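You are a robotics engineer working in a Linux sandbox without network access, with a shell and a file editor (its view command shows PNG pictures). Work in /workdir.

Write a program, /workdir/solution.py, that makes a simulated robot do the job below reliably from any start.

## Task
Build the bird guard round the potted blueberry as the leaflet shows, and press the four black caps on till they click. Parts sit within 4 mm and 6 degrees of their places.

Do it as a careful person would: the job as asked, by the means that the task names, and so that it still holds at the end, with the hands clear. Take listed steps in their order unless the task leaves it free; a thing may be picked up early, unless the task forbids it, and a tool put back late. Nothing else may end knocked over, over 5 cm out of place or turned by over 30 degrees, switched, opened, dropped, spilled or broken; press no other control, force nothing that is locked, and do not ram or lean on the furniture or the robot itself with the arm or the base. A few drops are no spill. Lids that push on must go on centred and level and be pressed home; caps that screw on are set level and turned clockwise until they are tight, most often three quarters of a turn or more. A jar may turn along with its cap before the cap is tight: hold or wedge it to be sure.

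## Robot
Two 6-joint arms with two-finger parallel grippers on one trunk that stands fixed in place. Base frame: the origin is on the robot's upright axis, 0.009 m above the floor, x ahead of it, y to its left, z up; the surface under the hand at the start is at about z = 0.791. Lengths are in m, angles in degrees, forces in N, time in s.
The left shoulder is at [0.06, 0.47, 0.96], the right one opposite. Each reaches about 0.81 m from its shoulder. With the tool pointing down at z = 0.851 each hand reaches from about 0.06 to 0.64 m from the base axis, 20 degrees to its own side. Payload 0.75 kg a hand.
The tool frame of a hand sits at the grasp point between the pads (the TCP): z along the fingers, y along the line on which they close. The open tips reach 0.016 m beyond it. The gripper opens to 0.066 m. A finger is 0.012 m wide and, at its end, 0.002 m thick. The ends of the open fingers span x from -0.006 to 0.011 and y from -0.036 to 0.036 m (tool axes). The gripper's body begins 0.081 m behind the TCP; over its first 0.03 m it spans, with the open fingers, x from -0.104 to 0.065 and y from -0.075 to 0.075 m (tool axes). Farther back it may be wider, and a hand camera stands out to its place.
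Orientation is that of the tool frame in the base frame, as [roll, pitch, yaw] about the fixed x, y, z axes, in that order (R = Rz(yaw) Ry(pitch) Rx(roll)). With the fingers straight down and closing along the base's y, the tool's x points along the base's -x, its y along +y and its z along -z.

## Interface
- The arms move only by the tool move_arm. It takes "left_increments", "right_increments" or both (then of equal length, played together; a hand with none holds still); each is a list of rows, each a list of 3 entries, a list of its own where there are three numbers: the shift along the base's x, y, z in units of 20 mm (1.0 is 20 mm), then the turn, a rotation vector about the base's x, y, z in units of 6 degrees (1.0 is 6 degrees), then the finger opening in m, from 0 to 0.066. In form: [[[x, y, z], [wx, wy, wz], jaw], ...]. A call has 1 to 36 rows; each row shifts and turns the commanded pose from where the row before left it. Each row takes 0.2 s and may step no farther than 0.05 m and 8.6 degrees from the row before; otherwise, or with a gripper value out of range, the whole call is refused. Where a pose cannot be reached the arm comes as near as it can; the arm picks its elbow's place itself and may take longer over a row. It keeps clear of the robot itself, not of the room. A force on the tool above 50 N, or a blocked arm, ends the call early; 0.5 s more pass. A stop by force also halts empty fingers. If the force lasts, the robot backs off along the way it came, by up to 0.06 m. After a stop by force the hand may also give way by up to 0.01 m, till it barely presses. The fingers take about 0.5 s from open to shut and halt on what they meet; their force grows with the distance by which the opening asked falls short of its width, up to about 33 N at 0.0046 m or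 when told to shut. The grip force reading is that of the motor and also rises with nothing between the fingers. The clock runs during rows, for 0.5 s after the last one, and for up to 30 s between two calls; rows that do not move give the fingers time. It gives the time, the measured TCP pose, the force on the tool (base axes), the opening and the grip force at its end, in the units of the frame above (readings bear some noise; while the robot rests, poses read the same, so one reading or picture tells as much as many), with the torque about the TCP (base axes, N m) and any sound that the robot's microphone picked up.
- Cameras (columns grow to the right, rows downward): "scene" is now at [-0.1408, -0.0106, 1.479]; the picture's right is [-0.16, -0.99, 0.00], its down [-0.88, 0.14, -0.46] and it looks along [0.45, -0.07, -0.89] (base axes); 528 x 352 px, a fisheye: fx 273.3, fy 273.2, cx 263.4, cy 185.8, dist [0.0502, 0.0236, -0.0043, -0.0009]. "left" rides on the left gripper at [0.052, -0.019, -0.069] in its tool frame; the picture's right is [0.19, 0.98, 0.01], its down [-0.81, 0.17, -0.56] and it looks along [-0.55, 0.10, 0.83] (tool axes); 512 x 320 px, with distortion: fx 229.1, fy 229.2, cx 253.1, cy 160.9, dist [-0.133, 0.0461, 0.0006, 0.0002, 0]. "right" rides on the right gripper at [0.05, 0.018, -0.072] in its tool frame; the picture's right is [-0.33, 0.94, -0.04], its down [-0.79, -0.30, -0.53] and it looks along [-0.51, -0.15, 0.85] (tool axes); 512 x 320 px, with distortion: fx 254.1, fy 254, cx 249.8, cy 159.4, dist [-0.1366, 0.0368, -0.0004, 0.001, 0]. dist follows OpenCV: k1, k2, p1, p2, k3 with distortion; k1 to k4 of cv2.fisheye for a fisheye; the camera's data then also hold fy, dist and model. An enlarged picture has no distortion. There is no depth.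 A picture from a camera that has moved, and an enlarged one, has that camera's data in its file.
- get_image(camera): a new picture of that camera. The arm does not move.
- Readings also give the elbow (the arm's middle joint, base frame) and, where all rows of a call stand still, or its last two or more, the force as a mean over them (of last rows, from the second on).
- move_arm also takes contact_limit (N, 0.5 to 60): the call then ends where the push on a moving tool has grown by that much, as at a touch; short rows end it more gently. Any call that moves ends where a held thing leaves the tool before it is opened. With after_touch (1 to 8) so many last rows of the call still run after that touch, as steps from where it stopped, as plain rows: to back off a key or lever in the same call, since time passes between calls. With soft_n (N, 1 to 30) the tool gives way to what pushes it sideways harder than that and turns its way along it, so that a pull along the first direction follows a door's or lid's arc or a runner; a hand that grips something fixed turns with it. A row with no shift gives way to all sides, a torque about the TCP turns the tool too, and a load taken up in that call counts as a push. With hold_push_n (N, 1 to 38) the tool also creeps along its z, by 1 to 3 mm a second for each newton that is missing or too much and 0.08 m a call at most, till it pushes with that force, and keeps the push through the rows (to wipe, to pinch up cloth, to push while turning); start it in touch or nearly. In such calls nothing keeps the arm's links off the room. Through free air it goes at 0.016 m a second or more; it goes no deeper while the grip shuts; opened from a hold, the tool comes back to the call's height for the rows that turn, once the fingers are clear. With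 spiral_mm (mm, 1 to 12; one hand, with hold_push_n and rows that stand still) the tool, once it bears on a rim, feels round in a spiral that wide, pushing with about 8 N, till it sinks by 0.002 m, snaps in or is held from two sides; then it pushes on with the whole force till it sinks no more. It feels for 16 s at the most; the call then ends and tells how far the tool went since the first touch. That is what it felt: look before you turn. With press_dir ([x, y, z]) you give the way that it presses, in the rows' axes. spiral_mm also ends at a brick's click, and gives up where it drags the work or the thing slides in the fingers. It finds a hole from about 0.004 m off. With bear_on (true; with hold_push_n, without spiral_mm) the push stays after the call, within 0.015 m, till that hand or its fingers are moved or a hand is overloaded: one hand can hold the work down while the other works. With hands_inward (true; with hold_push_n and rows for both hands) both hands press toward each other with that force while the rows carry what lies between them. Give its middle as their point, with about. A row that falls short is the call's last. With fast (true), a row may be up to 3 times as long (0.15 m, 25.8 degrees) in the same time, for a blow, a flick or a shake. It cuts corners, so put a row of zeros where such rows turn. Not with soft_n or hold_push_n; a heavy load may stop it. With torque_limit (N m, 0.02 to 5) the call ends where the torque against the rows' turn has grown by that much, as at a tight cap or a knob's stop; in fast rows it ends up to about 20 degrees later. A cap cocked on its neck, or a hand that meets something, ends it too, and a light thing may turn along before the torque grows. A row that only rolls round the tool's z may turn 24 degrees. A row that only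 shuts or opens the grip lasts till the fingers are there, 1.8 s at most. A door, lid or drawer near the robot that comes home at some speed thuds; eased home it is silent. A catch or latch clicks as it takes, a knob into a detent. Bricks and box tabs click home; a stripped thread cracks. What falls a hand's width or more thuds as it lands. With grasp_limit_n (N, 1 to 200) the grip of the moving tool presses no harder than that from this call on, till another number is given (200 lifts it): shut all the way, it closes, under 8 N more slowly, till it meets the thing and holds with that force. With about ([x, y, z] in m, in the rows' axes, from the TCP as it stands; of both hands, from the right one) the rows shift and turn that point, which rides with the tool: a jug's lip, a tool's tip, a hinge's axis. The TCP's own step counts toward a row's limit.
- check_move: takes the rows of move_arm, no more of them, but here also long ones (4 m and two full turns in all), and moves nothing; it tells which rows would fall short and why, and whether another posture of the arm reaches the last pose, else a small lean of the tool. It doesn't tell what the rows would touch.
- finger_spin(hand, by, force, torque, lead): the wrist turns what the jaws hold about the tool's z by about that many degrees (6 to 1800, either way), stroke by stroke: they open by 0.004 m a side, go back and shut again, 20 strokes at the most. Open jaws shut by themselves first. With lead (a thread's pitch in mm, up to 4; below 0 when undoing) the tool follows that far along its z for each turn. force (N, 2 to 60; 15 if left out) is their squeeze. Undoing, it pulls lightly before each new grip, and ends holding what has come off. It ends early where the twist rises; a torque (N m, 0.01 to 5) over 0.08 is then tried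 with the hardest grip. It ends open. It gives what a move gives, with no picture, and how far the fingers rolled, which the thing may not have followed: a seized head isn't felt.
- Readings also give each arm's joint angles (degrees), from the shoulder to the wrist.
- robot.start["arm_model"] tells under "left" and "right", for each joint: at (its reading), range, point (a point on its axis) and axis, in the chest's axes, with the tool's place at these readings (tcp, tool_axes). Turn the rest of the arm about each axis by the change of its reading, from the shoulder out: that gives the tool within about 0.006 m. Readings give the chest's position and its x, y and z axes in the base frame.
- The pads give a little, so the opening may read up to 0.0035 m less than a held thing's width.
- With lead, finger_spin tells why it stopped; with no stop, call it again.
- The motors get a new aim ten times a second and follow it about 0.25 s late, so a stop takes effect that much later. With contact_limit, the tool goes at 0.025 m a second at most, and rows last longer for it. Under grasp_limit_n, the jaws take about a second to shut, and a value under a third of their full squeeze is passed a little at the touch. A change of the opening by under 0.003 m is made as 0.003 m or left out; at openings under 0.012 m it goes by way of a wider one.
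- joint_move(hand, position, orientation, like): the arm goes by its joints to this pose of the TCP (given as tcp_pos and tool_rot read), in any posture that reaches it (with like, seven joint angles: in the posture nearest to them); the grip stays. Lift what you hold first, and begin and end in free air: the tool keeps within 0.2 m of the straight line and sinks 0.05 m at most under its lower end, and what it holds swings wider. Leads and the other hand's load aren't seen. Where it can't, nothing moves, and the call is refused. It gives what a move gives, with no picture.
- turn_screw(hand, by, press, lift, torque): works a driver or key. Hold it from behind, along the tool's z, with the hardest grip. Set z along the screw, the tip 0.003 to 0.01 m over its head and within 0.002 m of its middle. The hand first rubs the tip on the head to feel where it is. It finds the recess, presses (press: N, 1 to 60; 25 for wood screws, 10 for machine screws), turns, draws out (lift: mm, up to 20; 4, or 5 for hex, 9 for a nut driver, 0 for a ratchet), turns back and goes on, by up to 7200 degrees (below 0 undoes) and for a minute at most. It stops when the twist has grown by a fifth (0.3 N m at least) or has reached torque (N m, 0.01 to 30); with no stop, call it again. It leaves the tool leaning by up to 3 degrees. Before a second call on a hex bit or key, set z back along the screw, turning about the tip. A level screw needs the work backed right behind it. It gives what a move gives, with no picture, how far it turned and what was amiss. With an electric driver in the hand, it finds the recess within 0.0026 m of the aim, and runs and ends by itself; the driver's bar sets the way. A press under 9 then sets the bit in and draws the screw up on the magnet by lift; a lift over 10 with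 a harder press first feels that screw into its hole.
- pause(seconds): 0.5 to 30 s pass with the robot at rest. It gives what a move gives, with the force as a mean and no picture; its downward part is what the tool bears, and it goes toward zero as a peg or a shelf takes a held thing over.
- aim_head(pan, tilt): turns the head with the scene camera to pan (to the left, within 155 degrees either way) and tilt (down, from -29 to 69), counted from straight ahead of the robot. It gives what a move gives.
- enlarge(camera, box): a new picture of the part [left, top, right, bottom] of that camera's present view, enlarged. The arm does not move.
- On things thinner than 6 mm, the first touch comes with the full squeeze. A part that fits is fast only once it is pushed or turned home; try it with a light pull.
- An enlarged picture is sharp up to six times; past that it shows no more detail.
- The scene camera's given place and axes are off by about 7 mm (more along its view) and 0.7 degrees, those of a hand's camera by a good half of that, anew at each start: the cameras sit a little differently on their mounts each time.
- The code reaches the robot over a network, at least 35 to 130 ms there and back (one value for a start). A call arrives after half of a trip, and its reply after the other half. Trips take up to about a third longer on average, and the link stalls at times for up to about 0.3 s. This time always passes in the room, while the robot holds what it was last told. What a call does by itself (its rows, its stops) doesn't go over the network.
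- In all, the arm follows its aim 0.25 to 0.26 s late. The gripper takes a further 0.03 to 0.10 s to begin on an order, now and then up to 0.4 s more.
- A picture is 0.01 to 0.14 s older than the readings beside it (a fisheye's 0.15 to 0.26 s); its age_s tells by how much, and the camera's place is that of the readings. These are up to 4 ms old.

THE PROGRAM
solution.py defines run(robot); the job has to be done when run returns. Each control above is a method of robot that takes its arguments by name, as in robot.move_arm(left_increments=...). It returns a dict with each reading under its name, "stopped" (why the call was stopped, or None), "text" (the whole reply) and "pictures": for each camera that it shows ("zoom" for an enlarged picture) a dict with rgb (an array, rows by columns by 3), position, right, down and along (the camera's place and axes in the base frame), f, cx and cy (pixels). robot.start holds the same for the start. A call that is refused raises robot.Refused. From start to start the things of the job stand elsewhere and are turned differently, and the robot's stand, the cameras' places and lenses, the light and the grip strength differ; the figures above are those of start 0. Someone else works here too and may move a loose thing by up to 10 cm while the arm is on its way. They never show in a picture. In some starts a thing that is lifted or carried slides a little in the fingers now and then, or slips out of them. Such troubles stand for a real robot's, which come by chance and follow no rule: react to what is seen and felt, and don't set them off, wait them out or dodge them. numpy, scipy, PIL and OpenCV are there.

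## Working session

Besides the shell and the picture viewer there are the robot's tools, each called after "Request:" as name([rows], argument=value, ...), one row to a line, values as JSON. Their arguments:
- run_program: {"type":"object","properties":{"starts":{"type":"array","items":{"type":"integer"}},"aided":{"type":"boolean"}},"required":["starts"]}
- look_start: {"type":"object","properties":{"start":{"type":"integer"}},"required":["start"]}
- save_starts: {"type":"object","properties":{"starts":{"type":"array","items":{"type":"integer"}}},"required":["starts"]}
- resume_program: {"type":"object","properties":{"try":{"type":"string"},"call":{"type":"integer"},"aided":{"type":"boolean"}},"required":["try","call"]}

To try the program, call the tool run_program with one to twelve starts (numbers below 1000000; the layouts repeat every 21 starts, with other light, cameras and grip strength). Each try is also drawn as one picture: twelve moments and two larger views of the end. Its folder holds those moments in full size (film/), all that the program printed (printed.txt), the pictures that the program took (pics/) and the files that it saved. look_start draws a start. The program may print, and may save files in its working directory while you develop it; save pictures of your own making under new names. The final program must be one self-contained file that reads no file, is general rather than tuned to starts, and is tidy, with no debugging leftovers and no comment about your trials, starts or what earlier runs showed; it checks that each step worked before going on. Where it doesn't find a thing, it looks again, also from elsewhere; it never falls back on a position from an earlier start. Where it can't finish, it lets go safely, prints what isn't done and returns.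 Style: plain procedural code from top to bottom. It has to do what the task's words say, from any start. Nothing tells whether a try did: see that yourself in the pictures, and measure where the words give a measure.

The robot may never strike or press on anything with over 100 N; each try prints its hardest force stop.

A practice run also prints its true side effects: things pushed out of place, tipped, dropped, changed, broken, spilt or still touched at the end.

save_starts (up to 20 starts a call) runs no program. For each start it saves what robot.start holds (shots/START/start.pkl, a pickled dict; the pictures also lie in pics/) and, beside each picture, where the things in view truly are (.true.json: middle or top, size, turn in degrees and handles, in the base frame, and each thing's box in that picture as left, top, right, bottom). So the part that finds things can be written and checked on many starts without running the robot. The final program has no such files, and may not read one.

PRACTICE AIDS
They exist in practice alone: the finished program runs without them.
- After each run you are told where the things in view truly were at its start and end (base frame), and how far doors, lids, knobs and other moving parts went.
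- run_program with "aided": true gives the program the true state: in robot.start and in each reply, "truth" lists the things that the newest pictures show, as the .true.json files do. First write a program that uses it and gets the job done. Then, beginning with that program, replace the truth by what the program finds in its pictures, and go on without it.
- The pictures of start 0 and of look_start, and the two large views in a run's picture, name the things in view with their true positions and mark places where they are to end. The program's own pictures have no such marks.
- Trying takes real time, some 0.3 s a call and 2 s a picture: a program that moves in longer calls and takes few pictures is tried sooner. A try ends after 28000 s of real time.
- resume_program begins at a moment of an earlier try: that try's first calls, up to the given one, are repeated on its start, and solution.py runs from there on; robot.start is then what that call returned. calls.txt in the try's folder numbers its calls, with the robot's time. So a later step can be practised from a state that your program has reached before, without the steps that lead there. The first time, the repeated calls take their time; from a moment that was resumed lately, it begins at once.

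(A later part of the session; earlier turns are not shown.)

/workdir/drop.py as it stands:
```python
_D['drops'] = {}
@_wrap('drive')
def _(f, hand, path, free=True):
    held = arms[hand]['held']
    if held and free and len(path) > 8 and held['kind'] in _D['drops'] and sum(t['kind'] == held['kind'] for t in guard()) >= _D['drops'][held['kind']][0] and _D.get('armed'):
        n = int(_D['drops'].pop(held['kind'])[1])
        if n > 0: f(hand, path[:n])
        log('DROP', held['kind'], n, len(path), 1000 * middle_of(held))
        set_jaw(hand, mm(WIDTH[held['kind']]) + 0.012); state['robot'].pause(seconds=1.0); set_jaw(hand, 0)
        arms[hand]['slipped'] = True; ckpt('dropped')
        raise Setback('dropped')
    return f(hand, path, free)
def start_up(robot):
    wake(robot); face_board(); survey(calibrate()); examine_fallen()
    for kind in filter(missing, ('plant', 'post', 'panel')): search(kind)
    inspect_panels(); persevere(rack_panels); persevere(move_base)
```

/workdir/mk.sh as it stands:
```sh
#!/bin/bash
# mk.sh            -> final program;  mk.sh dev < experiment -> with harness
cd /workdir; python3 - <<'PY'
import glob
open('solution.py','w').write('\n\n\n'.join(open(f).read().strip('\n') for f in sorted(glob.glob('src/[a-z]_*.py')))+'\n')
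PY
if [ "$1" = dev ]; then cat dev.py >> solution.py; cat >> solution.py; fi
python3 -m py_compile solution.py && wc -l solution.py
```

View /workdir/v/m.png

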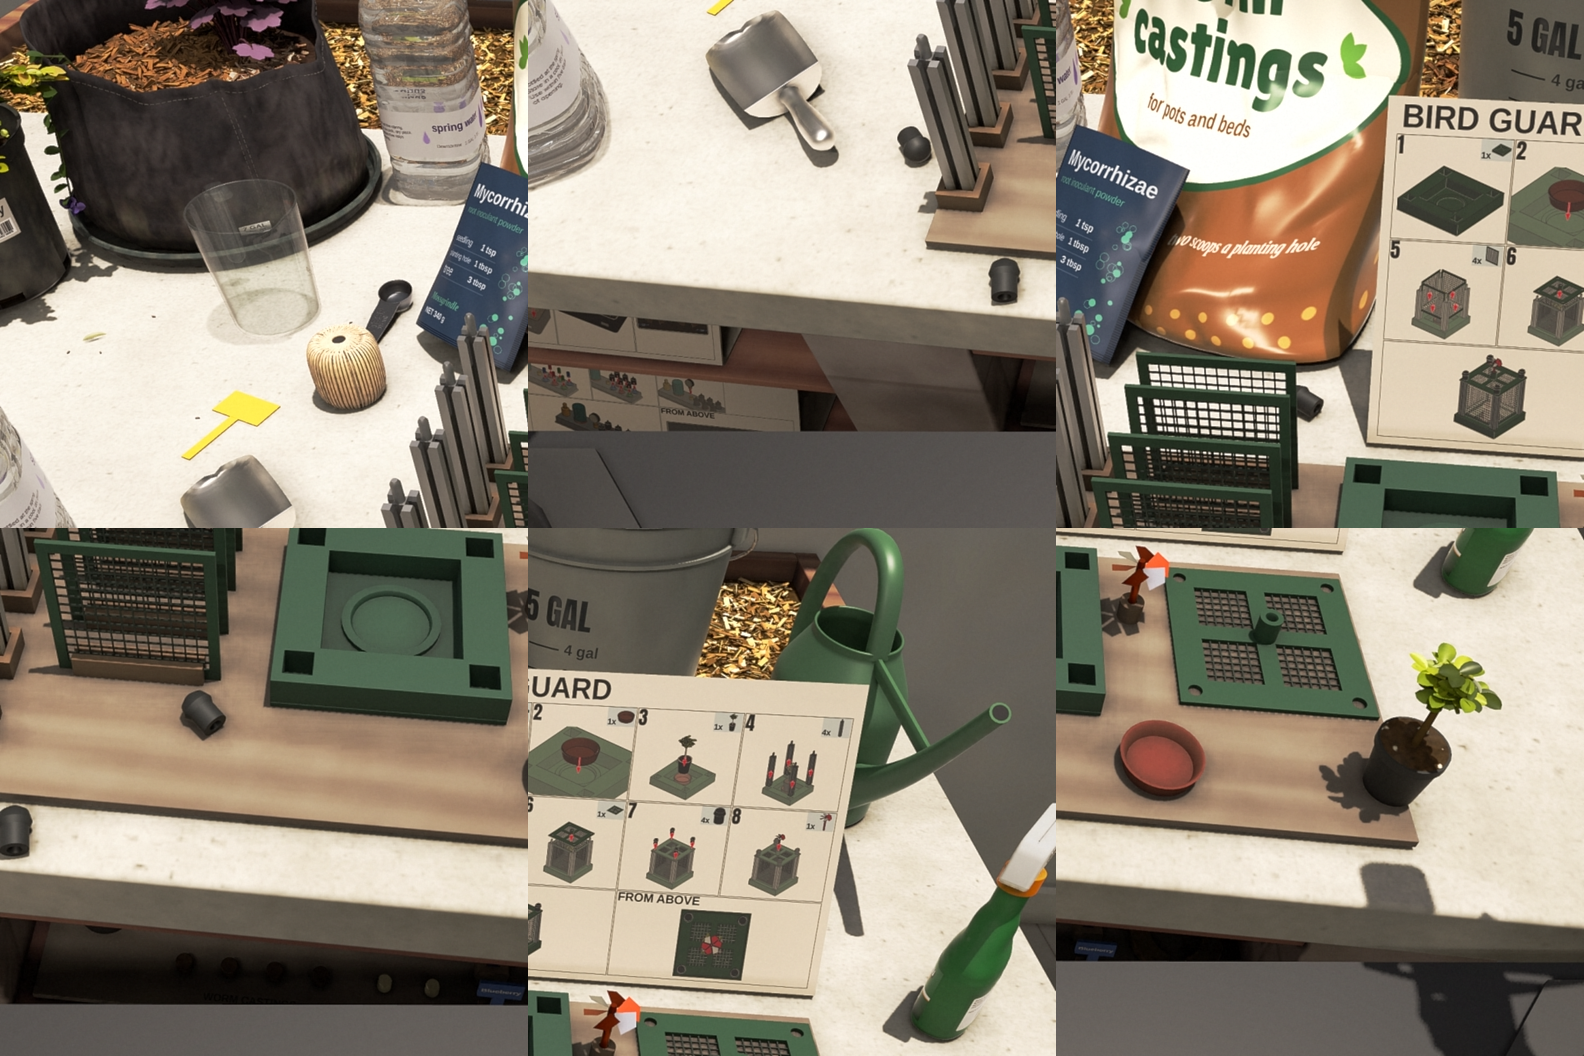

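```bash
cd /workdir && cat src/a_geometry.py | sed -n 75,170p; cat off.py; sed -n 95,161p src/b_shapes.py
```

```text
def heading(v):
    return np.degrees(np.arctan2(v[Y], v[X]))


def lean(T):
    return np.degrees(np.arccos(np.clip(T[..., Z, Z], -1, 1)))


def upright(T):
    return shift(*T[:3, 3]) @ turn(Z, heading(T[:3, X]))


def grid(*axes):
    return [a.ravel() for a in np.meshgrid(*axes, indexing='ij')]


def span(reach, step):
    n = int(round(reach / step))
    return step * np.arange(-n, n + 1)


# ---------------------------------------------------------------- arm kinematics

UPPER_ARM, ELBOW_OFFSET, FOREARM, HAND = 0.3, 0.06, 0.3, 0.1997


def shoulder(hand):
    return np.array([0.06, 0.47 * SIDE[hand], 0.96])


def links(hand, q):
    """The frames of the upper arm, forearm, wrist and tool."""
    s = -SIDE[hand]
    q = np.transpose(q)
    upper = arms[hand]['shoulder'] @ turn(Z, s * q[0]) @ turn(Y, q[1])
    fore = upper @ shift(ELBOW_OFFSET, 0, UPPER_ARM) @ turn(Y, q[2] - 90)
    wrist = fore @ shift(FOREARM) @ turn(X, s * q[3]) @ turn(Y, q[4])
    return upper, fore, wrist, wrist @ turn(X, s * q[5]) @ shift(HAND) @ turn(Y, 90)


def forward(hand, q):
    return links(hand, q)[3]


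def inverse(hand, T):
    """Joint angles for tool poses, with the elbow up and the wrist bent down."""
    s = -SIDE[hand]
    T = inv(arms[hand]['shoulder']) @ T
    w = T[..., :3, 3] - HAND * T[..., :3, Z]
    a, b = np.hypot(ELBOW_OFFSET, UPPER_ARM), FOREARM
    d = np.clip(np.linalg.norm(w, axis=-1), 0.02, a + b - 1e-6)
    kink = np.degrees(np.arctan2(ELBOW_OFFSET, UPPER_ARM))
    bearing = np.degrees(np.arctan2(w[..., Y], w[..., X]))
    rise = np.arctan2(w[..., Z], np.hypot(w[..., X], w[..., Y]))
    q2 = 90 - kink - np.degrees(rise + np.arccos((a * a + d * d - b * b) / (2 * a * d)))
    q3 = 180 + kink - np.degrees(np.arccos((a * a + b * b - d * d) / (2 * a * b)))
    M = turn(Y, 90 - q2 - q3) @ turn(Z, -bearing) @ T @ turn(Y, -90)
    q4 = np.degrees(np.arctan2(M[..., 1, 0], -M[..., 2, 0]))
    q5 = np.degrees(np.arccos(np.clip(M[..., 0, 0], -1, 1)))
    q6 = np.degrees(np.arctan2(M[..., 0, 1], M[..., 0, 2]))
    return np.stack([s * bearing, q2, q3, s * q4, q5, s * q6], -1)


def strain(q):
    """0 for an easy posture, about 4 close to a limit or a singularity, infinite beyond."""
    low, easy_low = np.array([[-100, -80, 24, -165, 13, -165], [-90, -60, 58, -120, 32, -135]])
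    high, easy_high = np.array([[120, 68, 160, 165, 119, 167], [100, 58, 140, 120, 103, 135]])
    excess = np.maximum(0, np.maximum((easy_low - q) / (easy_low - low), (q - easy_high) / (high - easy_high)))
    return np.where(excess.max(-1) > 1.15, np.inf, (excess ** 2 + 3 * np.minimum(excess, 1.05) ** 8).sum(-1))


def joint_axes(hand, q):
    """For each joint a point on its axis, and that axis."""
    s = -SIDE[hand]
    upper, fore, wrist, _ = links(hand, q)
    points = np.array([T[:3, 3] for T in (upper, upper, fore, wrist, wrist, wrist)])
    return points, np.array([[0, 0, s], upper[:3, Y], fore[:3, Y], s * fore[:3, X], wrist[:3, Y], s * wrist[:3, X]])


def gravity_torques(hand, q):
    upper, fore, _, tool = links(hand, q)
    points, axes = joint_axes(hand, q)
    torques = np.zeros(6)
    for joints, mass, centre in ((2, 0.8, apply(upper, [0.02, 0, 0.2])), (3, 0.73, apply(fore, [0.19, 0, 0])),
                                 (6, 0.72, apply(tool, [-0.02, 0, -0.105]))):
        lever = centre - points[:joints]
        torques[:joints] += 9.81 * mass * (lever[:, X] * axes[:joints, Y] - lever[:, Y] * axes[:joints, X])
    return torques
"offline harness"
import glob,pickle,time,sys,os
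for f in sorted(glob.glob('/workdir/src/[a-z]_*.py')): exec(compile(open(f).read(),f,'exec'))
state.update({'upset':set(),'in vain':[],'searches':0,'keep high':False});np.set_printoptions(precision=2,suppress=True,linewidth=170)
class Replay:
    def __init__(s,L): s.L=L;s.i=0
    def enlarge(s,camera,box):
        u=(box[0]+box[2])/2;v=(box[1]+box[3])/2
        return {'pictures':{'zoom':s.L[1+int(round((u-160)/102))+3*(v>180)]['pic']}}
def load(n):
    L=[l for l in pickle.load(open(f'runs/014_start{n}/log.pkl','rb')) if l['tag']!='move']
    state.update({'robot':Replay(L),'lens':{'scene':L[0]['pic']},'head error':np.eye(4)}); things.clear()
    T=[]
    for l in L:
        for t in l['truth']:
            if not any(t['name']==o['name'] and t['centre']==o['centre'] for o in T): T.append(t)
    return T
def tile(ims,cols):
    W=max(i.shape[1] for i in ims);rows=[]
    for r in range(0,len(ims),cols):
        row=np.zeros((max(i.shape[0] for i in ims[r:r+cols]),W*cols,3),np.uint8)
        for k,i in enumerate(ims[r:r+cols]): row[:i.shape[0],k*W:k*W+i.shape[1]]=i
        rows.append(row)
    return np.vstack(rows)
def bgr(v): return np.clip(v['image'][...,::-1]-20,0,255).astype(np.uint8)
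NS=[0,2,3,7,13,16,18,33]
def overlay(v,ths,blockers=(),sc=1,im=None,gain=1.3):
    if im is None: im=cv2.resize((255*(bgr(v)/255.)**(1/gain)).astype(np.uint8),None,fx=sc,fy=sc,interpolation=cv2.INTER_CUBIC)
    for t in ths:
        if not len(shapes[t['kind']]['edges']): continue
        p,n,i=draw_edges(v,t['pose'],outline(v,t['kind'],t['pose'],[b for b in blockers if b is not t]));p,n=p[i],n[i]
        if not len(p): continue
        o,w=nearest_edges(v,p,n,2)
        for a,oo,ww in zip(p,o,w): cv2.circle(im,tuple(np.round(((a+.5)*sc-.5)*8).astype(int).tolist()),7,(0,255,255) if ww>0 and abs(oo)<1 else (0,0,255),-1,cv2.LINE_AA,3)
    return im
NAME={'base':'guard base','post':'grooved post','panel':'mesh panel','roof':'mesh roof','saucer':'little saucer','plant':'potted blueberry','scarer':'bird scarer','cap':'post cap'}
def fake_arms(n=4):
    s=pickle.load(open(f'shots/{n}/start.pkl','rb'))
    for hand in SIDE:
        mount=inv(read_pose(s,hand))@given_pose(s['pictures'][hand])
        arms[hand]={'shoulder':shift(*shoulder(hand)),'offsets':np.zeros(6),'flex':np.zeros(6),'given mount':mount,'mount':mount,'jaw':OPEN,'held':None,'q':REST.copy(),'width':OPEN}
    draw_robot()
exec(open('truth.py').read().replace('def things','def tthings').replace(' things(m)',' tthings(m)'))
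def world(n):
    "things from the truth of layout n"
    c,z,yaw,k,R,T=frame(n);draw_kit(k/1000);state['board height']=z
    B=shift(*c,z)@turn(Z,yaw);state['board']={'kind':'board','pose':B@shift(-mm(37.5))}
    things[:]=[{'kind':'base','pose':B,'fitted':True},state['board']]
    state['room'] = [{'kind': 'stand', 'pose': np.eye(4)}, {'kind': 'bench', 'pose': state['board']['pose']}]
    for kind in HOLDERS:
        for x,y in HOLDERS[kind]: things.append({'kind':kind,'pose':state['board']['pose']@shift(mm(x),mm(y))})
    for kind in('saucer','plant','roof','cap'):
        seen=[]
        for t in T:
            if t['name']==NAME[kind] and not any(np.linalg.norm(np.subtract(t['centre'],s)[:2])<.012 for s in seen) and len(seen)<COUNT.get(kind,1):
                seen.append(t['centre']);p=np.array(t['centre']);P=shift(p[0],p[1],floor_height(p))
                things.append({'kind':kind,'pose':P@(LYING[chance.integers(24)] if kind=='cap' else turn(Z,yaw))})
def gs(T): return 't%.0f h%.0f'%(180-lean(T),heading(T[:3,2]))
def ck(run,n,c):
    (s,a,t),lens,step,args=pickle.load(open(f'runs/{run}_start{n}/ck/{c}.pkl','rb'))
    state.update(s,lens=lens);arms.update({h:dict({'slipped':False},**x) for h,x in a.items()});things[:]=t;draw_robot();draw_kit(state['scale']);return args
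LEV=pickle.load(open('/workdir/lev.pkl','rb'))
def dump(path):
    (s,a,t),vs,part,T=pickle.load(open(path,'rb'))
    state.update(s);arms.update({h:dict({'slipped':False},**x) for h,x in a.items()});things[:]=t;draw_robot();draw_kit(state['scale'])
    M,P=LEV.get(path.split('runs/')[1].split('/')[0],(np.eye(4),state['board']['pose']));state['board']['pose']=P
    for v in vs:
        if v['camera']=='scene': v['eye']=M@v['eye']
        if 'white' in v and int(path.split('runs/')[1][:3])<=20: v['white']=np.float32(.6*v['white']+.4*v['white'].mean())
    return [dict({'white':state.get('white'),'play':np.repeat([0.0006, 0.003], 3)*(v['camera']!='scene'),**v},image=cv2.imdecode(v['image'],1).astype(np.float32)+20) for v in vs],part,T
def md(d): return np.r_[d[:3] * 1000, np.degrees(d[3:])].round(1)
def floor_height(p): return float(height_at(relief(),np.array(p)))
def crop(v,t,r=32,sc=2):
    p=np.clip(project(v,middle_of(t)).astype(int),r,np.array(v['image'].shape[1::-1])-r);w={k:v[k] for k in('camera','f','eye')}
    w.update(image=v['image'][p[1]-r:p[1]+r,p[0]-r:p[0]+r],centre=v['centre']-p+r);return overlay(w,[t],things,sc,gain=1.6)
def label(im,s): cv2.putText(im,s,(1,11),0,.38,(255,255,0),1,cv2.LINE_AA);return im
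LYING=shift(z=.0125)@lying([83],15)@shift(z=-.0165)
def astray(kind): return [part for part in loose(kind) if not any(in_holder(part, pose) for pose in holder_poses(kind))]
    bars = [((w, 0), (w, top), 5), ((-w, 0), (-w, top), 5), ((-w, top), (w, top), 4), ((-w, 0), (w, 0), 6),
            ((w - 8.4, 10), (w - 8.4, top - 10), 9), ((8.4 - w, 10), (8.4 - w, top - 10), 9),
            ((9 - w, top - 9.2), (w - 9, top - 9.2), 8), ((9 - w, 9.2), (w - 9, 9.2), 9)]
    shapes['panel'] = shape(scale, [block((-1.9, 1.9), (-w, w), (0, top))],
                            [line((x, *a), (x, *b), step) for x in (-1.9, 1.9) for a, b, step in bars], step=12)

    boss = [(10.2, ROOF_PLATE), (10.2, ROOF_BOSS)]
    shapes['roof'] = shape(
        scale, [block((-84.2, 84.2), (-84.2, 84.2), (0, ROOF_PLATE)), lathe(boss)],
        [square(0, 0, 84.2, 7), square(0, ROOF_PLATE, 84.2, 6), circle(0, ROOF_BOSS, 10.2, 20),
         circle(0, ROOF_BOSS, 5.4, 14), fourfold(circle(PITCH, ROOF_PLATE, 5.9, 12), square(30, ROOF_PLATE, 21.5, 9))],
        [boss], step=14)

    wall = [(29.5, 0), (34, 17.8), (32.9, 17.8), (27.6, SAUCER_FLOOR)]
    shapes['saucer'] = shape(
        scale, [lathe(wall, (a, a + 24)) for a in range(0, 360, 24)] + [lathe([(29.5, 0), (29.5, SAUCER_FLOOR)])],
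        [circle(0, 0, 29.5, 40), circle(0, 17.8, 34, 60), circle(0, 17.8, 32.2, 30), circle(0, 4.4, 27, 30)])

    body, collar = [(20.3, 0), (25.2, 47.7)], [(26.9, 47.7), (26.9, 56)]
    crown = [(14, 98), (31, 112), (31, 136), (14, 150)]
    shapes['plant'] = shape(
        scale, [lathe(body), lathe(collar), lathe(crown, range(0, 360, 45)), block((-3, 3), (-3, 3), (56, 100))],
        [circle(0, 0, 20.3, 40), circle(0, 56, 26.9, 48), circle(0, 56, 24.9, 30)], [body, collar])

    stem, kite = [(2.9, 0), (2.9, 73)], [(4, -0.8, 0), (21.8, -13.9, 0), (26.4, 0.2, 0), (18.3, 10.3, 0)]
    vanes = [apply(shift(z=66.6) @ turn(Z, a) @ turn(X, 29), kite) for a in range(46, 360, 60)]
    shapes['scarer'] = shape(
        scale, [lathe(stem)] + [np.vstack([vane, vane - [0, 0, 0.8]]) for vane in vanes],
        [circle(0, 0, 2.9, 12)] + [line(vane[i - 1], vane[i], 3.5) for vane in vanes for i in range(4)], [stem], step=7)

    neck = [(10.1, 0), (10.1, 17)]
    knob = [(10.1, 17), (12.8, 21), (11.4, 25.4), (8.4, 28.9), (4.6, 31.2), (0.5, 32)]
    shapes['cap'] = shape(scale, [lathe(neck), lathe(knob)], [circle(0, 0, 10.1, 28)], [neck, knob], step=6)

    solids = [block((-149.8, 149.8), (-330.7, 330.7), (-BOARD_THICK, 0))]
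    edges = [rectangle(0, 0, z, 149.8, 330.7, 10) for z in (0, -BOARD_THICK)]
    for kind, half_x, half_y in (('post', 18.7, 18.7), ('panel', 9, RAIL_HALF), ('scarer', 10, 10)):
        for x, y in HOLDERS[kind]:
            solids.append(block((x - half_x, x + half_x), (y - half_y, y + half_y), (0, HOLDER_TOP)))
            edges += [rectangle(x, y, z, half_x, half_y, 3) for z in (0, HOLDER_TOP)] * (kind == 'post')
    shapes['board'] = shape(scale, solids, edges, step=60)

    # Seen from the board: the room that the loose parts may take up.
    shapes['kit'] = shape(scale, [block((-225, 295), (-440, 440), (0, 152)), block((-225, 295), (196, 440), (0, 201))],
                          step=300)

    # Seen from the board: the bench, and the room kept for the leaflet and for what stands behind and beside it.
    leaflet = np.vstack([block((162, 600), (-430, 82), [-12]), block((205, 600), (-430, 82), [270])])
    shapes['bench'] = shape(scale, [block((-230, 900), (-900, 900), (-200, -BOARD_THICK)), leaflet,
                                    block((280, 900), (-900, 900), (-12, 400)),
                                    block((-190, 900), (445, 900), (-12, 65)),
                                    block((-190, 900), (540, 900), (-12, 325)),
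                                    block((-190, 900), (-900, -425), (-12, 325))], step=300)


def draw_robot():
    shapes['finger'] = shape(0.001, [np.vstack([block((-3, 11), (0, 2.5), [16]), block((-27, 30), (0, 28), [-50]),
                                                block((-22, 22), (0, 30), [-62])])], step=8)
    shapes['forearm'] = shape(0.001, [block((0, 315), (-30, 30), (-26, 26))], step=26)
    for hand in SIDE:
        cube = apply(arms[hand]['mount'], block((-9, 9), (-9, 9), (-22, -4)) / 1000) * 1000
        shapes[hand] = shape(0.001, [block((-20, 20), (-75, 75), (-104, -64)), cube,
                                     block((-108, -60), (-22, 22), (-135, -88)),
                                     block((-62, -20), (-18, 18), (-133, -86)),
                                     block((-28, 28), (-32, 32), (-215, -104))], step=16)
    shapes['stand'] = shape(0.001, [block((-300, 190), (-600, 600), (500, 850)),
                                    block((-300, -40), (-100, 100), (850, 1600))], step=300)
```

```bash
cd /workdir && cat dev.py; cat rs.sh; cat lg.sh
```

```text
# ================================================================ DEV ONLY
import pickle as _pk, time as _tm, traceback as _tb, os as _os
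np.set_printoptions(precision=1, suppress=True, linewidth=200)
_D = {'n': 0, 't': 0, 'truth': [], 'pic': 0, 'calls': [], 'w0': _tm.time()}
_NAME = {'base':'guard base','post':'grooved post','panel':'mesh panel','roof':'mesh roof','saucer':'little saucer','plant':'potted blueberry','scarer':'bird scarer','cap':'post cap'}
def log(*a):
    with open('log.txt', 'a') as f: print('#%d %.0fs' % (_D['n'], _D['t']), *a, file=f)
def md(d): return np.r_[d[:3] * 1000, np.degrees(d[3:])]
class _Robot:
    def __init__(s, r): s.r = r; s.start = r.start; s.Refused = r.Refused
    def __getattr__(s, name):
        def call(**k):
            rep = getattr(s.r, name)(**k); _D['n'] += 1; _D['t'] = rep.get('t', _D['t'])
            if rep.get('truth') and rep.get('pictures'):
                if _D.get('last') not in ('enlarge', 'get_image'): _D['truth'] = []
                _D['truth'] += rep['truth']
            _D['last'] = name
            if name == 'move_arm':
                _D['calls'].append((_D['n'], {h: arms[h].get('command') for h in arms}, {a: b for a, b in rep.items() if a not in ('pictures', 'truth')}))
                odd = [l for l in rep['text'].replace('. ', '\n').split('\n') if any(w in l.lower() for w in ('sound', 'click', 'thud', 'reach', 'micro', 'heard'))]
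                if rep['stopped'] or odd: log('!!', rep['stopped'], odd)
            return rep
        return call
def _overlay(v, ths, blk):
    im = (255 * (np.clip(v['image'][..., ::-1] - 20, 0, 255) / 255.) ** .75).astype(np.uint8).copy()
    for t in ths:
        p, n, i = draw_edges(v, t['pose'], outline(v, t['kind'], t['pose'], without(blk, t))); p, n = p[i], n[i]
        if not len(p): continue
        o, w = nearest_edges(v, p, n, 2)
        for a, oo, ww in zip(p, o, w): cv2.circle(im, tuple(np.round(a * 8).astype(int).tolist()), 7, (0, 255, 255) if ww > 0 and abs(oo) < 1 else (0, 0, 255), -1, cv2.LINE_AA, 3)
    return im
def _save(tag, views, ths, blk):
    if not views: return
    _os.makedirs('o', exist_ok=True)
    ims = [_overlay(v, ths, blk) for v in views]; H = max(i.shape[0] for i in ims)
    cv2.imwrite('o/%04d_%s.jpg' % (_D['n'], tag), np.hstack([np.pad(i, ((0, H - i.shape[0]), (0, 4), (0, 0))) for i in ims]), [1, 90])
def _world(): return ({k: v for k, v in state.items() if k not in ('robot', 'lens')}, arms, things)
def _dump(tag, views, part):
    _os.makedirs('o', exist_ok=True)
    vs = [dict({k: v[k] for k in ('camera', 'f', 'centre', 'eye', 'white') if k in v}, image=cv2.imencode('.jpg', np.clip(v['image'] - 19.5, 0, 255).astype(np.uint8), [1, 97])[1]) for v in views]
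    _pk.dump((_world(), vs, part, _D['truth']), open('o/%04d_%s.pkl' % (_D['n'], tag), 'wb'))
def _err(part):
    c = [u for u in _D['truth'] if u['name'] == _NAME[part['kind']] and 'centre' in u]
    if not c: return ''
    u = min(c, key=lambda u: np.linalg.norm(middle_of(part) - u['centre']))
    return 'err %s lean %.1f/%s' % (1000 * (middle_of(part) - u['centre']), lean(part['pose']), u.get('tilt'))
def ckpt(tag, *args):
    _os.makedirs('ck', exist_ok=True)
    _pk.dump((_world(), {c: dict(l, rgb=np.zeros(l['rgb'].shape[:2] + (0,))) for c, l in state['lens'].items()}, _D.get('step'), args), open('ck/%d.pkl' % _D['n'], 'wb')); log('CKPT', tag, 'wall %.0f cpu %.0f' % (_tm.time() - _D['w0'], _tm.process_time()))
def _wrap(name):
    def deco(g):
        f = globals()[name]; globals()[name] = lambda *a, **k: g(f, *a, **k)
    return deco
@_wrap('best_match')
def _(f, *a, **k):
    r = f(*a, **k); _D['score'] = r[1]; return r
@_wrap('match')
def _(f, part, views, *a):
    P = part['pose']; _D['views'] = views; _dump(part['kind'], views, part)
    try: return f(part, views, *a)
    finally:
        log('match', part['kind'], ''.join(v['camera'][0] for v in views), '%.2f' % _D['score'], md(between(P, part['pose'])), '' if _D.get('meas') else _err(part))
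        _save(part['kind'], views, [part], blockers())
@_wrap('measure')
def _(f, part, seat):
    B = things[0]['pose']; _D['meas'] = 1
    try: r = f(part, seat)
    finally: _D['meas'] = 0
    log('  to seat', md(r), 'base', md(between(B, things[0]['pose']))[[0, 1, 2, 5]], _err(part)); _save(part['kind'], _D['views'], guard() + [part], blockers()); return r
@_wrap('plan')
def _(f, *a):
    p = f(*a); log('plan', p['hand'], p['way'], '%.1f' % p['cost'], 'grip', p['grip'][:3, 3] * 1000, 't%.0f' % (180 - lean(p['grip'])), [inverse(p['hand'], P @ p['grip']).round().astype(int).tolist() for P in p['poses']]); return p
@_wrap('take')
def _(f, hand, part, grip):
    r = f(hand, part, grip); log('took', hand, part['kind'], r, 'width %.1f' % (arms[hand]['width'] * 1000), state['reply'][hand + '_gripper_force'], md(between(grip, arms[hand]['grip'])) if r else ''); return r
@_wrap('persevere')
def _(f, *a):
    _D['step'] = len(guard()) - 1; ckpt('step %d %s' % (_D['step'], a[1:2])); return f(*a)
@_wrap('sits')
def _(f, part, seat):
    n = _D['n']; r = f(part, seat)
    if _D['n'] > n and not r: log('NOT SEATED', part['kind'])
    return r
@_wrap('match_held')
def _(f, *a):
    r = f(*a); _D['score'] = r[1]; return r
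@_wrap('match_loose')
def _(f, *a):
    r = f(*a); _D['score'] = r[1]; return r
@_wrap('match_fallen')
def _(f, part, views):
    _dump('fallen', views, part); r = f(part, views); _D['score'] = r[1]; p = dict(part, pose=r[0])
    log('fallen', part['kind'], ''.join(v['camera'][0] for v in views), '%.2f' % r[1], md(between(part['pose'], r[0])), _err(p)); _save('fallen', views, [p], blockers(part)); return r
@_wrap('seat_part')
def _(f, *a):
    ckpt('seat_part', *a); return f(*a)
@_wrap('survey')
def _(f, view):
    r = f(view); log('survey', *['%s%d' % (t['kind'][:2], 100 * t.get('score', 0)) for t in things if t['kind'] != 'board' and not t.get('fitted')]); _save('survey', [view], things, things); _dump('survey', [view], None); return r
@_wrap('find_parts')
def _(f, view, kind, *a):
    if view['camera'] != 'scene': _dump('search', [view], None)
    r = f(view, kind, *a)
    if view['camera'] != 'scene': log('search', view['camera'], kind, [(1000 * middle_of(t), t['score']) for t in loose(kind)]); _save('search', [view], things, things)
    return r
@_wrap('solve_calibration')
def _(f, s):
    r = f(s); _pk.dump((s, _world()), open('cal.pkl', 'wb'))
    res = np.array([md(between(r[0], forward(h, q + reading_error(h, q)) @ arms[h]['mount'] @ shift(*(r[1] - 1) * T[:3, 3]) @ T)) for h, q, T in s])
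    log('calibration n', len(s), 'k %.4f' % (r[1] * state['scale'] * 1000), 'rms*10', res.std(0) * 10, r[0][:3, 3] * 1000, *[arms[h]['offsets'] for h in SIDE]); return r
def _guarded(f, *a):
    try: return f(*a)
    except Setback as e:
        log('SETBACK', e, [fr.name for fr in _tb.extract_tb(e.__traceback__) if fr.name not in ('_', '<lambda>')][1:]); _D['bad'] = _D.get('bad', 0) + 1
        if _D['bad'] > _D.get('patience', 8): raise RuntimeError('too many')
        raise
for _name in ('advance', 'rack_panels', 'move_base'): _wrap(_name)(_guarded)
@_wrap('bear_down')
def _(f, hand, point):
    ckpt('bear_down', hand, point); _D['press'] = tool_pose(hand), hand
    try: return f(hand, point)
    finally: _D['press'] = None
@_wrap('send')
def _(f, hand, *a, **k):
    try: return f(hand, *a, **k)
    finally:
        if _D.get('press'): log('  press', md(between(_D['press'][0], tool_pose(hand))), state['reply'][hand + '_wrist_force'], state['clicks'])
def restore(robot, path):
    (s, a, t), lens, _D['step'], args = _pk.load(open(path, 'rb'))
    state.update({'keep high': False, 'upset': []}); state.update(s, robot=robot, lens=lens); arms.update({h: dict({'slipped': False}, **x) for h, x in a.items()}); things[:] = t; draw_robot(); draw_kit(state['scale']); state['upset'] = set(state['upset']); _D['n'] = int(path.split('/')[-1][:-4])
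    return args
def steps(first=0, last=99):
    for i, (kind, seat) in enumerate(seats()):
        if first <= i <= last:
            state['seat'] = seat; persevere(advance, kind, seat)
    leave_off(); ckpt('end')
_run = run
def run(robot):
    try: experiment(_Robot(robot))
    except Exception as e:
        log(_tb.format_exc()); print('FAILED', repr(e))
    _pk.dump(_D['calls'], open('calls.pkl', 'wb'))
#!/bin/bash
# rs.sh RUN START CALL LAST : resume after a drop
cat drop.py - <<PY | ./mk.sh dev
def experiment(robot):
    restore(robot, '/workdir/runs/$1_start$2/ck/$3.pkl'); _D['patience'] = 4
    take_stock(); steps(len(guard()) + 1, $4); log('END', len(guard()))
PY
#!/bin/bash
# lg.sh run start [pattern]
grep -v -e '^  File' -e '^    ' -e '^$' -e Traceback -e '^During' runs/$1_start$2/log.txt | grep -E "${3:-.}" | sed -E 's/^#([0-9]+) [0-9]+s/\1/; s/ +/ /g; s/\[ /[/g; s/ \]/]/g; s/\. / /g; s/\.\]/]/g; s/, /,/g; s/-0([] ])/0\1/g' | cut -c1-${W:-150}
```

```bash
cd /workdir && for n in 13 34 55 76 97 118; do ls -d runs/*_start$n 2>/dev/null; done | tr '\n' ' '; echo; for d in $(for n in 13 34 55 76 97 118; do ls -d runs/02[4-9]_start$n 2>/dev/null; done); do echo $d; grep -E "SETBACK|END" $d/log.txt | head -5 | cut -c1-150; done; cat src/g_skills.py
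```

```text
runs/014_start13 runs/020_start13 runs/021_start34 runs/024_start55 runs/027_start97 
runs/024_start55
#593 880s SETBACK no hand can take the cap to its place ['advance', 'carry_on', 'plan']
#601 891s SETBACK no hand can take the cap to its place ['advance', 'carry_on', 'plan']
#607 891s SETBACK no hand can take the cap to its place ['advance', 'carry_on', 'plan']
#613 891s SETBACK no hand can take the cap to its place ['advance', 'carry_on', 'plan']
#635 960s SETBACK no hand can take the cap to its place ['advance', 'carry_on', 'plan']
runs/027_start97
#690 1083s END 17
# ---------------------------------------------------------------- measuring on the way

# How a part may sit in its seat: mm sideways and upward, degrees of tilt and yaw.
PLAY = {'saucer': (3, 2, 3, 0), 'plant': (2, 2, 2, 0), 'post': (0.5, 6, 0.4, 1), 'panel': (0.5, 10, 0.3, 0.3),
        'roof': (1.5, 3, 1.5, 1), 'scarer': (1, 4, 3, 0)}


def likest(kind, pose, wanted):
    """Of the poses that the part's symmetry makes the same, the one nearest to that wanted."""
    M = inv(pose) @ wanted
    angle, fold = heading([M[X, X] + M[Y, Y], M[Y, X] - M[X, Y]]), FOLD.get(kind, 0.01)
    return pose @ turn(Z, fold * round(angle / fold))


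def slippage(hand):
    """Typical steps of the part between the fingers."""
    rock = 0.008 if arms[hand]['held']['kind'] in ('post', 'panel') else 0.02
    return np.diag([0.003, 0.001, 0.003, rock, 0.07, rock]) @ np.kron(np.eye(2), tool_pose(hand)[:3, :3].T)


def hold(hand, part):
    arms[hand].update(held=part, grip=inv(part['pose']) @ tool_pose(hand))


def match_held(hand, views):
    """The best match for a held part; if that is poor, it may have turned far in the fingers."""
    part, tool = arms[hand]['held'], tool_pose(hand)
    kind, hiding = part['kind'], blockers(part)
    guess = tool @ inv(squared(kind, arms[hand]['grip']))
    guesses = guess @ turn(Z, span(16, 8) if kind == 'scarer' else [0])
    if has_fallen(kind, guess):
        guesses = guess @ shift(z=span(0.024, 0.008))
    pose, score = best_match(views, kind, guesses, slippage(hand), hiding, tool[:3, 3])
    if score < SURE[kind] + 0.1:
        swing, skew = grid(span(45, 15), span(30, 30) if kind == 'cap' else [0])
        guesses = tool @ turn(Z, skew) @ turn(Y, swing) @ inv(tool) @ guess
        freedom = slippage(hand) * np.c_[[2, 2, 2, 4, 2, 4]]
        turned, better = best_match(views, kind, guesses, freedom, hiding, tool[:3, 3])
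        if better > score + 0.06:
            return turned, better
    return pose, score


def match_loose(part, views):
    """The best match for a part that is left to itself.

    A cap may have rolled, a panel's foot may stand beside its holder, and anything else may be cocked."""
    kind, hiding = part['kind'], blockers(part)
    pose, score = match_standing(views, kind, part['pose'], hiding)
    others = []
    if kind == 'cap':
        others = [cap_near(view, middle_of(part), 0.021, hiding)[0] for view in views]
    elif kind == 'panel':
        others = pose @ shift(z=mm(PANEL_TOP)) @ turn(Y, [-5, 5]) @ shift(z=-mm(PANEL_TOP))
    for other, better in (match_standing(views, kind, guess, hiding) for guess in others):
        if better > score + 0.03 * (kind == 'panel'):
            pose, score = other, better
    if kind not in ('base', 'cap'):
        cocked, better = best_match(views, kind, [part['pose']], leeway(4, 4, 3, 3), hiding)
        points = body(dict(part, pose=cocked))
        floor = np.minimum(height_at(relief(), points), state['board height'])
        if better > score + 0.06 and np.all(points[:, Z] > floor - 0.003):
            return cocked, better
    return pose, score


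def match_fallen(part, views):
    """The best match for a fallen post or panel, which may be propped up and lie another way round."""
    kind, hiding, heights, guesses = part['kind'], blockers(part), relief(), [part['pose']] * 3
    spots = middle_of(part) + np.transpose(grid(span(0.045, 0.003), span(0.045, 0.003), [0]))
    for tilt in FALLEN[kind]:
        batches = [resting(kind, stance, spots, heights) for stance in lying([tilt], 3)]
        for view in views:
            guesses += sweep(view, edge_field(view, 3), kind, batches, 3, 0.015)
    pose, _ = best_of(match_standing(views, kind, guess, hiding) for guess in guesses)
    slid = pose @ shift(z=span(0.024, 0.008))
    pose, score = best_match(views, kind, slid, 0.6 * depth_leeway(pose), hiding)
    guesses = slid @ turned_over(kind, 180 if kind == 'post' else 90)
    other, better = best_match(views, kind, guesses, 0.6 * depth_leeway(pose), hiding)
    return (other, better) if better > score + 0.01 else (pose, score)


def match(part, views, freedom=None):
    """Bring a part's pose up to date, whether it is held, loose, or left with just that freedom."""
    kind, hand = part['kind'], holder(part)
    if hand:
        pose, score = match_held(hand, views)
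    elif freedom is not None:
        pose, score = best_match(views, kind, [part['pose']], freedom, blockers(part))
    elif has_fallen(kind, part['pose']):
        pose, score = match_fallen(part, views)
    else:
        pose, score = match_loose(part, views)
    part['lost'] = score < (SURE_OF_FALLEN if has_fallen(kind, pose) and not hand else SURE[kind] - 0.05)
    if part['lost']:
        raise Setback(f'the {kind} is not seen where it should be')
    part['pose'] = likest(kind, pose, part['pose'])
    if hand:
        hold(hand, part)


def bearer(kind, seat):
    """The part of the guard on which a part sits."""
    under = [t for t in guard() if t['kind'] == {'cap': 'post', 'scarer': 'roof'}.get(kind, 'base')]
    return min(under, key=lambda t: np.linalg.norm((t['pose'] - things[0]['pose'] @ seat)[:2, 3]))


def place(kind, seat):
    """Where a seat is now."""
    pose, under = things[0]['pose'] @ seat, bearer(kind, seat)
    if under is not things[0]:
        pose[:2, 3] = apply(under['pose'], [0, 0, pose[Z, 3] - under['pose'][Z, 3]])[:2]
    return pose


def on_board(pose):
    return shift(z=state['board height'] - pose[Z, 3]) @ upright(pose)


def follow_guard(views, *along):
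    """Follow the guard if it has been pushed a little; say whether its base was seen well."""
    base = things[0]
    pose, score = best_match(views, 'base', [base['pose']], leeway(0.7, 0, 0, 0.3), blockers(base))
    pushed, better = best_match(views, 'base', [base['pose']], leeway(5, 0, 0, 1.5), blockers(base))
    if better > score + 0.12:
        pose, score = pushed, better
    if score > SURE['base']:
        move_group([*guard(), *along], pose)
    return score > SURE['base']


def measure(part, seat):
    """Measure a part and the guard in the same pictures; give the step from the part to its seat."""
    kind, hand, under = part['kind'], holder(part), bearer(part['kind'], seat)
    mouth = apply(place(kind, seat), mm(block((-25, 25), (-25, 25), (DEPTH[kind] - 35, DEPTH[kind]))))
    views, whole = look(np.vstack([body(part), mouth])), look(body(things[0]), ['scene'])
    follow_guard(whole, *[part] * (not hand))
    own = [part], slippage(hand) if hand else leeway(*PLAY[kind])
    match(part, views, own[1])
    fit(views + whole, [(guard(), leeway(1, 0.1, 0, 0.3)), own], blockers(), (6, 4, 3, 2))
    if under is not things[0]:
        top = {'kind': 'pin' if kind == 'cap' else 'roof', 'pose': under['pose']}
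        hiding = blockers(under) + [top]
        top['pose'], score = best_match(views, top['kind'], [top['pose']], leeway(1.5, 0, 0, 0), hiding[:-1])
        if score > 0.35:
            fit(views, [([top], leeway(1, 0, 0, 0)), own], hiding)
            under['pose'] = top['pose']
    if hand:
        hold(hand, part)
    return between(part['pose'], likest(kind, place(kind, seat), part['pose']))


def is_home(part, seat):
    miss = measure(part, seat)
    return np.linalg.norm(miss[:3]) < 0.0035 and np.linalg.norm(miss[3:]) < np.radians(4.5)


def sits(part, seat):
    """Check whether a part that was left at this seat is home in it, and if so count it to the guard.

    In doubt, look again with the arms out of the head's way."""
    kind, left_at = part['kind'], part['pose']
    with suppress(Setback):
        part['fitted'] = part.get('clicked') if kind == 'cap' else is_home(part, seat)
    if not part.get('fitted') and kind != 'cap':
        part['pose'] = left_at
        for hand in SIDE:
            rest(hand)
        watch('left' if (left_at - things[0]['pose'])[Y, 3] > 0 else 'right', part)
        part['fitted'] = is_home(part, seat)
    if part['fitted'] and kind in ('post', 'panel'):
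        part['pose'] = place(kind, seat)
    return part['fitted']


def watch(hand, part, tilts=(40, 52, 64, 76), descent=0):
    """Put the idle hand's camera where it sees the part's lower end, from another side than the head does.

    It leaves room for that descent of the other hand."""
    other = OTHER[hand]
    target, standing = part['pose'][:3, 3], without(things, part) + arm_things(other)
    lowered = inverse(other, shift(z=-np.linspace(0, descent, 4)) @ tool_pose(other))
    obstacles = barrier(surroundings() + [t for q in lowered for t in arm_things(other, q)])
    marks = apply(part['pose'], shapes[part['kind']]['edges'][::3, :3])
    weights = np.exp((target[Z] - marks[:, Z]) / 0.08)
    head_ray = unit(target - camera_pose('scene')[:3, 3])

    def merit(q):
        eye = forward(hand, q) @ arms[hand]['mount']
        seen = ~hidden(eye[:3, 3], marks, standing + arm_things(hand, q, OPEN))
        shown = len(lens_pixels(hand, eye, marks)) / len(marks) * len(lens_pixels(hand, eye, [target - [0, 0, 0.04]]))
        ray = target - eye[:3, 3]
        return shown * weights[seen].sum() / weights.sum() * np.linalg.norm(np.cross(unit(ray), head_ray)) \
            - np.linalg.norm(ray) - 0.15 * (q is not arms[hand]['q'])

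    aim = (target + middle_of(part)) / 2
    choice = viewpoints(hand, aim, heading(target - shoulder(hand)) + span(60, 15), tilts, (0.24, 0.3, 0.38))
    for q in sorted([arms[hand]['q'], *choice], key=merit, reverse=True):
        if gap(cloud(arm_things(hand, q, OPEN)), obstacles, 0.05) > 0.035:
            if q is not arms[hand]['q']:
                travel(hand, q, OPEN)
            return


def nearer_hand(point):
    return 'left' if point[Y] > 0 else 'right'


def search(kind):
    """Look for a part with the hands' cameras, first where the head's view is blocked.

    A tall part could be anywhere in the hands' way, so then they keep above the whole kit."""
    whole, spots = overview(), bench_spots(0.02).reshape(-1, 3) + [0, 0, 0.005]
    obstacles = barrier(surroundings())
    spots = spots[[gap(spot[None], obstacles) > 0 for spot in spots]]
    open_to_head = framed(whole, spots) & ~hidden(whole['eye'][:3, 3], spots, blockers())
    doubt = np.where(open_to_head, 1, 6)
    near = np.linalg.norm(spots[:, None] - spots, axis=2) < 0.11
    state['keep high'], sought = kind != 'cap', missing(kind)
    while doubt.sum() > 0.1 * len(spots) and missing(kind) == sought:
        best = (near @ doubt).argmax()
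        patch, hand = {'kind': 'roof', 'pose': shift(*spots[best])}, nearer_hand(spots[best])
        doubt[near[best]] = 0
        with suppress(Setback):
            watch(hand, patch, (16, 28, 40, 52) if state['keep high'] else (28, 40, 52, 64))
        for view in look(body(patch), [hand], 0.04):
            shared = spots[open_to_head & framed(view, spots) & ~hidden(view['eye'][:3, 3], spots, blockers())]
            if len(shared):
                ratios = np.divide(*[colours_at(v, project(v, shared)[None]) for v in (view, whole)])
                view['white'] = whole['white'] * np.median(ratios, axis=(0, 1))
                find_parts(view, kind)
    state['keep high'] = False


def examine_fallen():
    """Look at fallen posts and panels from a second side too, and forget those that do not show there."""
    for part in [t for t in things if has_fallen(t['kind'], t['pose'])]:
        state['keep high'] = True
        with suppress(Setback):
            watch(nearer_hand(middle_of(part)), part, (16, 28, 40, 52))
        state['keep high'] = False
        things[:] = without(things, part)
        pose, score = match_fallen(part, look(body(part), margin=0.035))
        if score > SURE_OF_FALLEN and has_room(part['kind'], pose):
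            things.append(dict(part, pose=pose))
        else:
            state['in vain'].append(middle_of(part))
            state['upset'].discard(part['kind'])


# ---------------------------------------------------------------- handling

SQUEEZE = {'saucer': 14, 'plant': 8, 'scarer': 5}  # in N; all else takes the hardest grip


def gripped(hand):
    arm, kind = arms[hand], arms[hand]['held']['kind']
    return not arm['slipped'] and 0.4 * mm(WIDTH[kind]) < arm['width'] < 1.3 * breadth(kind, arm['grip']) + 0.004


def take(hand, part, grip):
    """Close on a part, unless a second look shows that it lies otherwise."""
    kind, planned = part['kind'], part['pose']
    travel(hand, inverse(hand, drawn_back(kind, planned @ grip)), jaw_gap(kind, grip))
    match(part, look(body(part), margin=0.025))
    change = between(planned, part['pose'])
    if not holder(part) and (np.linalg.norm(change[:3]) > 0.008 or np.linalg.norm(change[3:]) > 0.2):
        return False
    tool = part['pose'] @ grip
    glide(hand, nudge(tool, 0.7 * between(tool, drawn_back(kind, tool))))
    glide(hand, tool)
    settle(hand, tool, 0.001)
    set_jaw(hand, 0, grasp_limit_n=SQUEEZE.get(kind, 200))
    hold(hand, part)
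    if not gripped(hand):
        let_go(hand)
        raise Setback(f'the {hand} hand missed the {kind}')
    return True


def let_go(hand):
    kind = arms[hand]['held']['kind']
    arms[hand]['held'] = None
    set_jaw(hand, jaw_gap(kind, arms[hand]['grip']))
    glide(hand, drawn_back(kind, tool_pose(hand)))


def lift(hand, height):
    feel(hand, shift(z=height) @ forward(hand, arms[hand]['aim']), step=0.005)


def move_base():
    """Slide the base a little if the arms then reach round it better. Say whether that is settled."""
    base, goal = things[0], best_stand()
    grip, costs = square_grips('base')
    grip, costs = (twins('base', np.eye(4))[:, None] @ grip).reshape(-1, 4, 4), np.tile(costs, 4)
    stops = [(base['pose'][None], 0, 0), (goal[None], 0, 0)]
    cost, g, hand = min((*cheapest(hand, base, (grip, costs), stops)[:2], hand) for hand in SIDE)
    if base.get('slid') or cost == np.inf or np.allclose(goal, base['pose']):
        return True
    if not take(hand, base, grip[g]):
        return False
    base['slid'] = True
    feel(hand, shift(z=0.001) @ goal @ arms[hand]['grip'], step=0.005)
    let_go(hand)
    base['pose'] = on_board(base['pose'])
    if not follow_guard(look(body(base), margin=0.03)):
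        raise Setback('the base is not where it was slid')
    return True


def hand_over(hand, meeting, grip):
    part = arms[hand]['held']
    travel(hand, inverse(hand, meeting @ arms[hand]['grip']))
    part['pose'] = part['pose'] @ turn(Z, 180)
    hold(hand, part)
    take(OTHER[hand], part, grip)
    let_go(hand)


def put_down(hand, pose):
    """Set the held part down in this pose; if it has turned in the fingers, as it hangs."""
    arm, part = arms[hand], arms[hand]['held']
    travel(hand, inverse(hand, shift(z=0.02) @ pose @ arm['grip']))
    with suppress(Setback):
        watch(OTHER[hand], part)
        match(part, look(body(part)))
    if np.linalg.norm(between(part['pose'], pose)[3:]) > 0.1:
        pose = shift(z=body(dict(part, pose=pose))[:, Z].min() - body(part)[:, Z].min()) @ part['pose']
    glide(hand, shift(z=0.001) @ pose @ arm['grip'], step=0.004)
    let_go(hand)


def lay_aside(hand):
    """Set the held part down on the board, whichever way up it is."""
    part = arms[hand]['held']
    hanging = turn(Z, np.arange(0, 360, 15)) @ part['pose']
    poses = np.concatenate([resting(part['kind'], stance, free_spots(part), relief()) for stance in hanging])
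    cost, _, poses = cheapest(hand, part, (arms[hand]['grip'][None], np.zeros(1)), [(poses, 0.03, 0)])
    if cost < np.inf:
        put_down(hand, poses[0])


def line_up(hand, seat, offset):
    """Bring the held part to this offset from its seat, as the cameras see them."""
    arm, part, planned = arms[hand], arms[hand]['held'], arms[hand]['grip']
    for _ in range(3):
        measure(part, seat)
        if np.linalg.norm(between(planned, arm['grip'])[3:]) > 0.2:
            raise Setback(f"the {part['kind']} has turned in the fingers")
        goal = place(part['kind'], seat) @ offset
        miss = between(part['pose'], goal)
        near = np.linalg.norm(miss[:2]) + 0.06 * np.linalg.norm(miss[3:]) < 0.005
        tool = shift(z=0 if near else 0.005) @ goal @ arm['grip']
        glide(hand, tool, step=0.005)
        settle(hand, tool, 0.0007, inv(arm['grip'])[:3, 3])
        if near:
            return


def way_in(hand, kind, seat):
    """The offsets from its seat through which a part is led in.

    Into a tight socket or holder it dips one corner of its foot, slides to the wall, and stands up there."""
    mouth = depth(kind, seat)
    if kind != 'post' and mouth != mm(HOLDER_TOP):
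        above, inside = {'saucer': (-14, -25), 'plant': (-4, -22.5), 'panel': (4, -34)}.get(kind, (4, -9))
        return shift(z=mouth + mm([above, inside]))
    toward = np.sign(apply(inv(seat), shoulder(hand))[:2])
    corner = shift(*toward * mm(POST_HALF if kind == 'post' else [WIDTH[kind] / 2, RAIL_HALF]))
    return [shift(*-toward * mm(inset), mouth + mm(height)) @ corner @ turn(Y, tilt * toward[X])
            @ turn(X, -tilt * toward[Y]) @ inv(corner)
            for inset, height, tilt in ((2, 4, 4), (2, -3, 4), (-1.5, -4, 4), (-1, -7, 0), (0, -13, 0))]


def bear_down(hand, point):
    """Push straight down at this point, harder and harder, till something clicks. Say whether it did."""
    arm, clicks = arms[hand], state['clicks']
    joints, axes = joint_axes(hand, arm['q'])
    slack, per_newton = arm['command'], -GIVE * np.cross(axes, point - joints)[:, Z]
    with suppress(Setback):
        for force in (8, 14, 20, 25, 30, 34, 38, 42, 46, 50):
            send(hand, [slack + f * per_newton for f in (force - 3, force, force)])
            if state['clicks'] > clicks or (tool_pose(hand) - forward(hand, arm['aim']))[Z, 3] < -0.012:
                break
    send(hand, np.linspace(arm['command'], resting_command(hand), 4)[1:])
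    return state['clicks'] > clicks


def press_home(hand, cap):
    """Set the corners of the half-shut fingers on a cap's dome and bear down on it."""
    tilt = np.arange(20, 80, 10)
    touches = shift(0.002, 0, mm(30)) @ pointing(tilt) @ shift(-0.011, 0, -0.016)
    cost, g, poses = cheapest(hand, cap, (touches, ((tilt - 60) / 40) ** 2), [(twins('cap', cap['pose']), 0.015, 0)])
    if cost == np.inf:
        raise Setback(f'the {hand} hand cannot get at the top of the cap')
    tool = poses[0] @ touches[g]
    travel(hand, inverse(hand, shift(z=0.015) @ tool), 0.013)
    settle(hand, shift(z=0.005) @ tool, 0.0007)
    feel(hand, tool)
    cap['clicked'] = bear_down(hand, cap['pose'][:3, 3])
    glide(hand, shift(z=0.015) @ tool)


def seat_part(hand, seat, release):
    """Carry the held part over its seat, put it in, and let go at the pose of release."""
    arm, part = arms[hand], arms[hand]['held']
    kind, release = part['kind'], inv(things[0]['pose']) @ release
    early = release[Z, 3] - seat[Z, 3]
    seat = shift(z=-early) @ release
    way = way_in(hand, kind, place(kind, seat))
    travel(hand, inverse(hand, shift(z=0.008) @ place(kind, seat) @ way[0] @ arm['grip']))
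    watch(OTHER[hand], part, descent=way[0][Z, 3] - early)
    clicks = state['clicks']
    for scope in (0, 0, 0.0008, 0.0012, 0.0012):
        aside = shift(*chance.normal(0, scope, 2))
        line_up(hand, seat, aside @ way[0])
        feel(hand, *[place(kind, seat) @ aside @ offset @ arm['grip'] for offset in way[1:]], step=0.002)
        miss = measure(part, seat)
        if np.linalg.norm(miss[:2]) < (0.002 if kind == 'plant' else 0.007) and -miss[Z] < way[-1][Z, 3] + 0.005:
            break
        lift(hand, way[0][Z, 3] - way[-1][Z, 3] + 0.008)
    else:
        raise Setback(f'the {kind} does not go into its place')
    if -miss[Z] - early > 0.002:
        lift(hand, miss[Z] + early + 0.001 + tool_pose(hand)[Z, 3] - forward(hand, arm['aim'])[Z, 3])
    part['pose'] = likest(kind, place(kind, seat), part['pose'])
    let_go(hand)
    part['clicked'] = kind == 'cap' and state['clicks'] > clicks
    if kind == 'cap' and not part['clicked']:
        press_home(hand, part)
```

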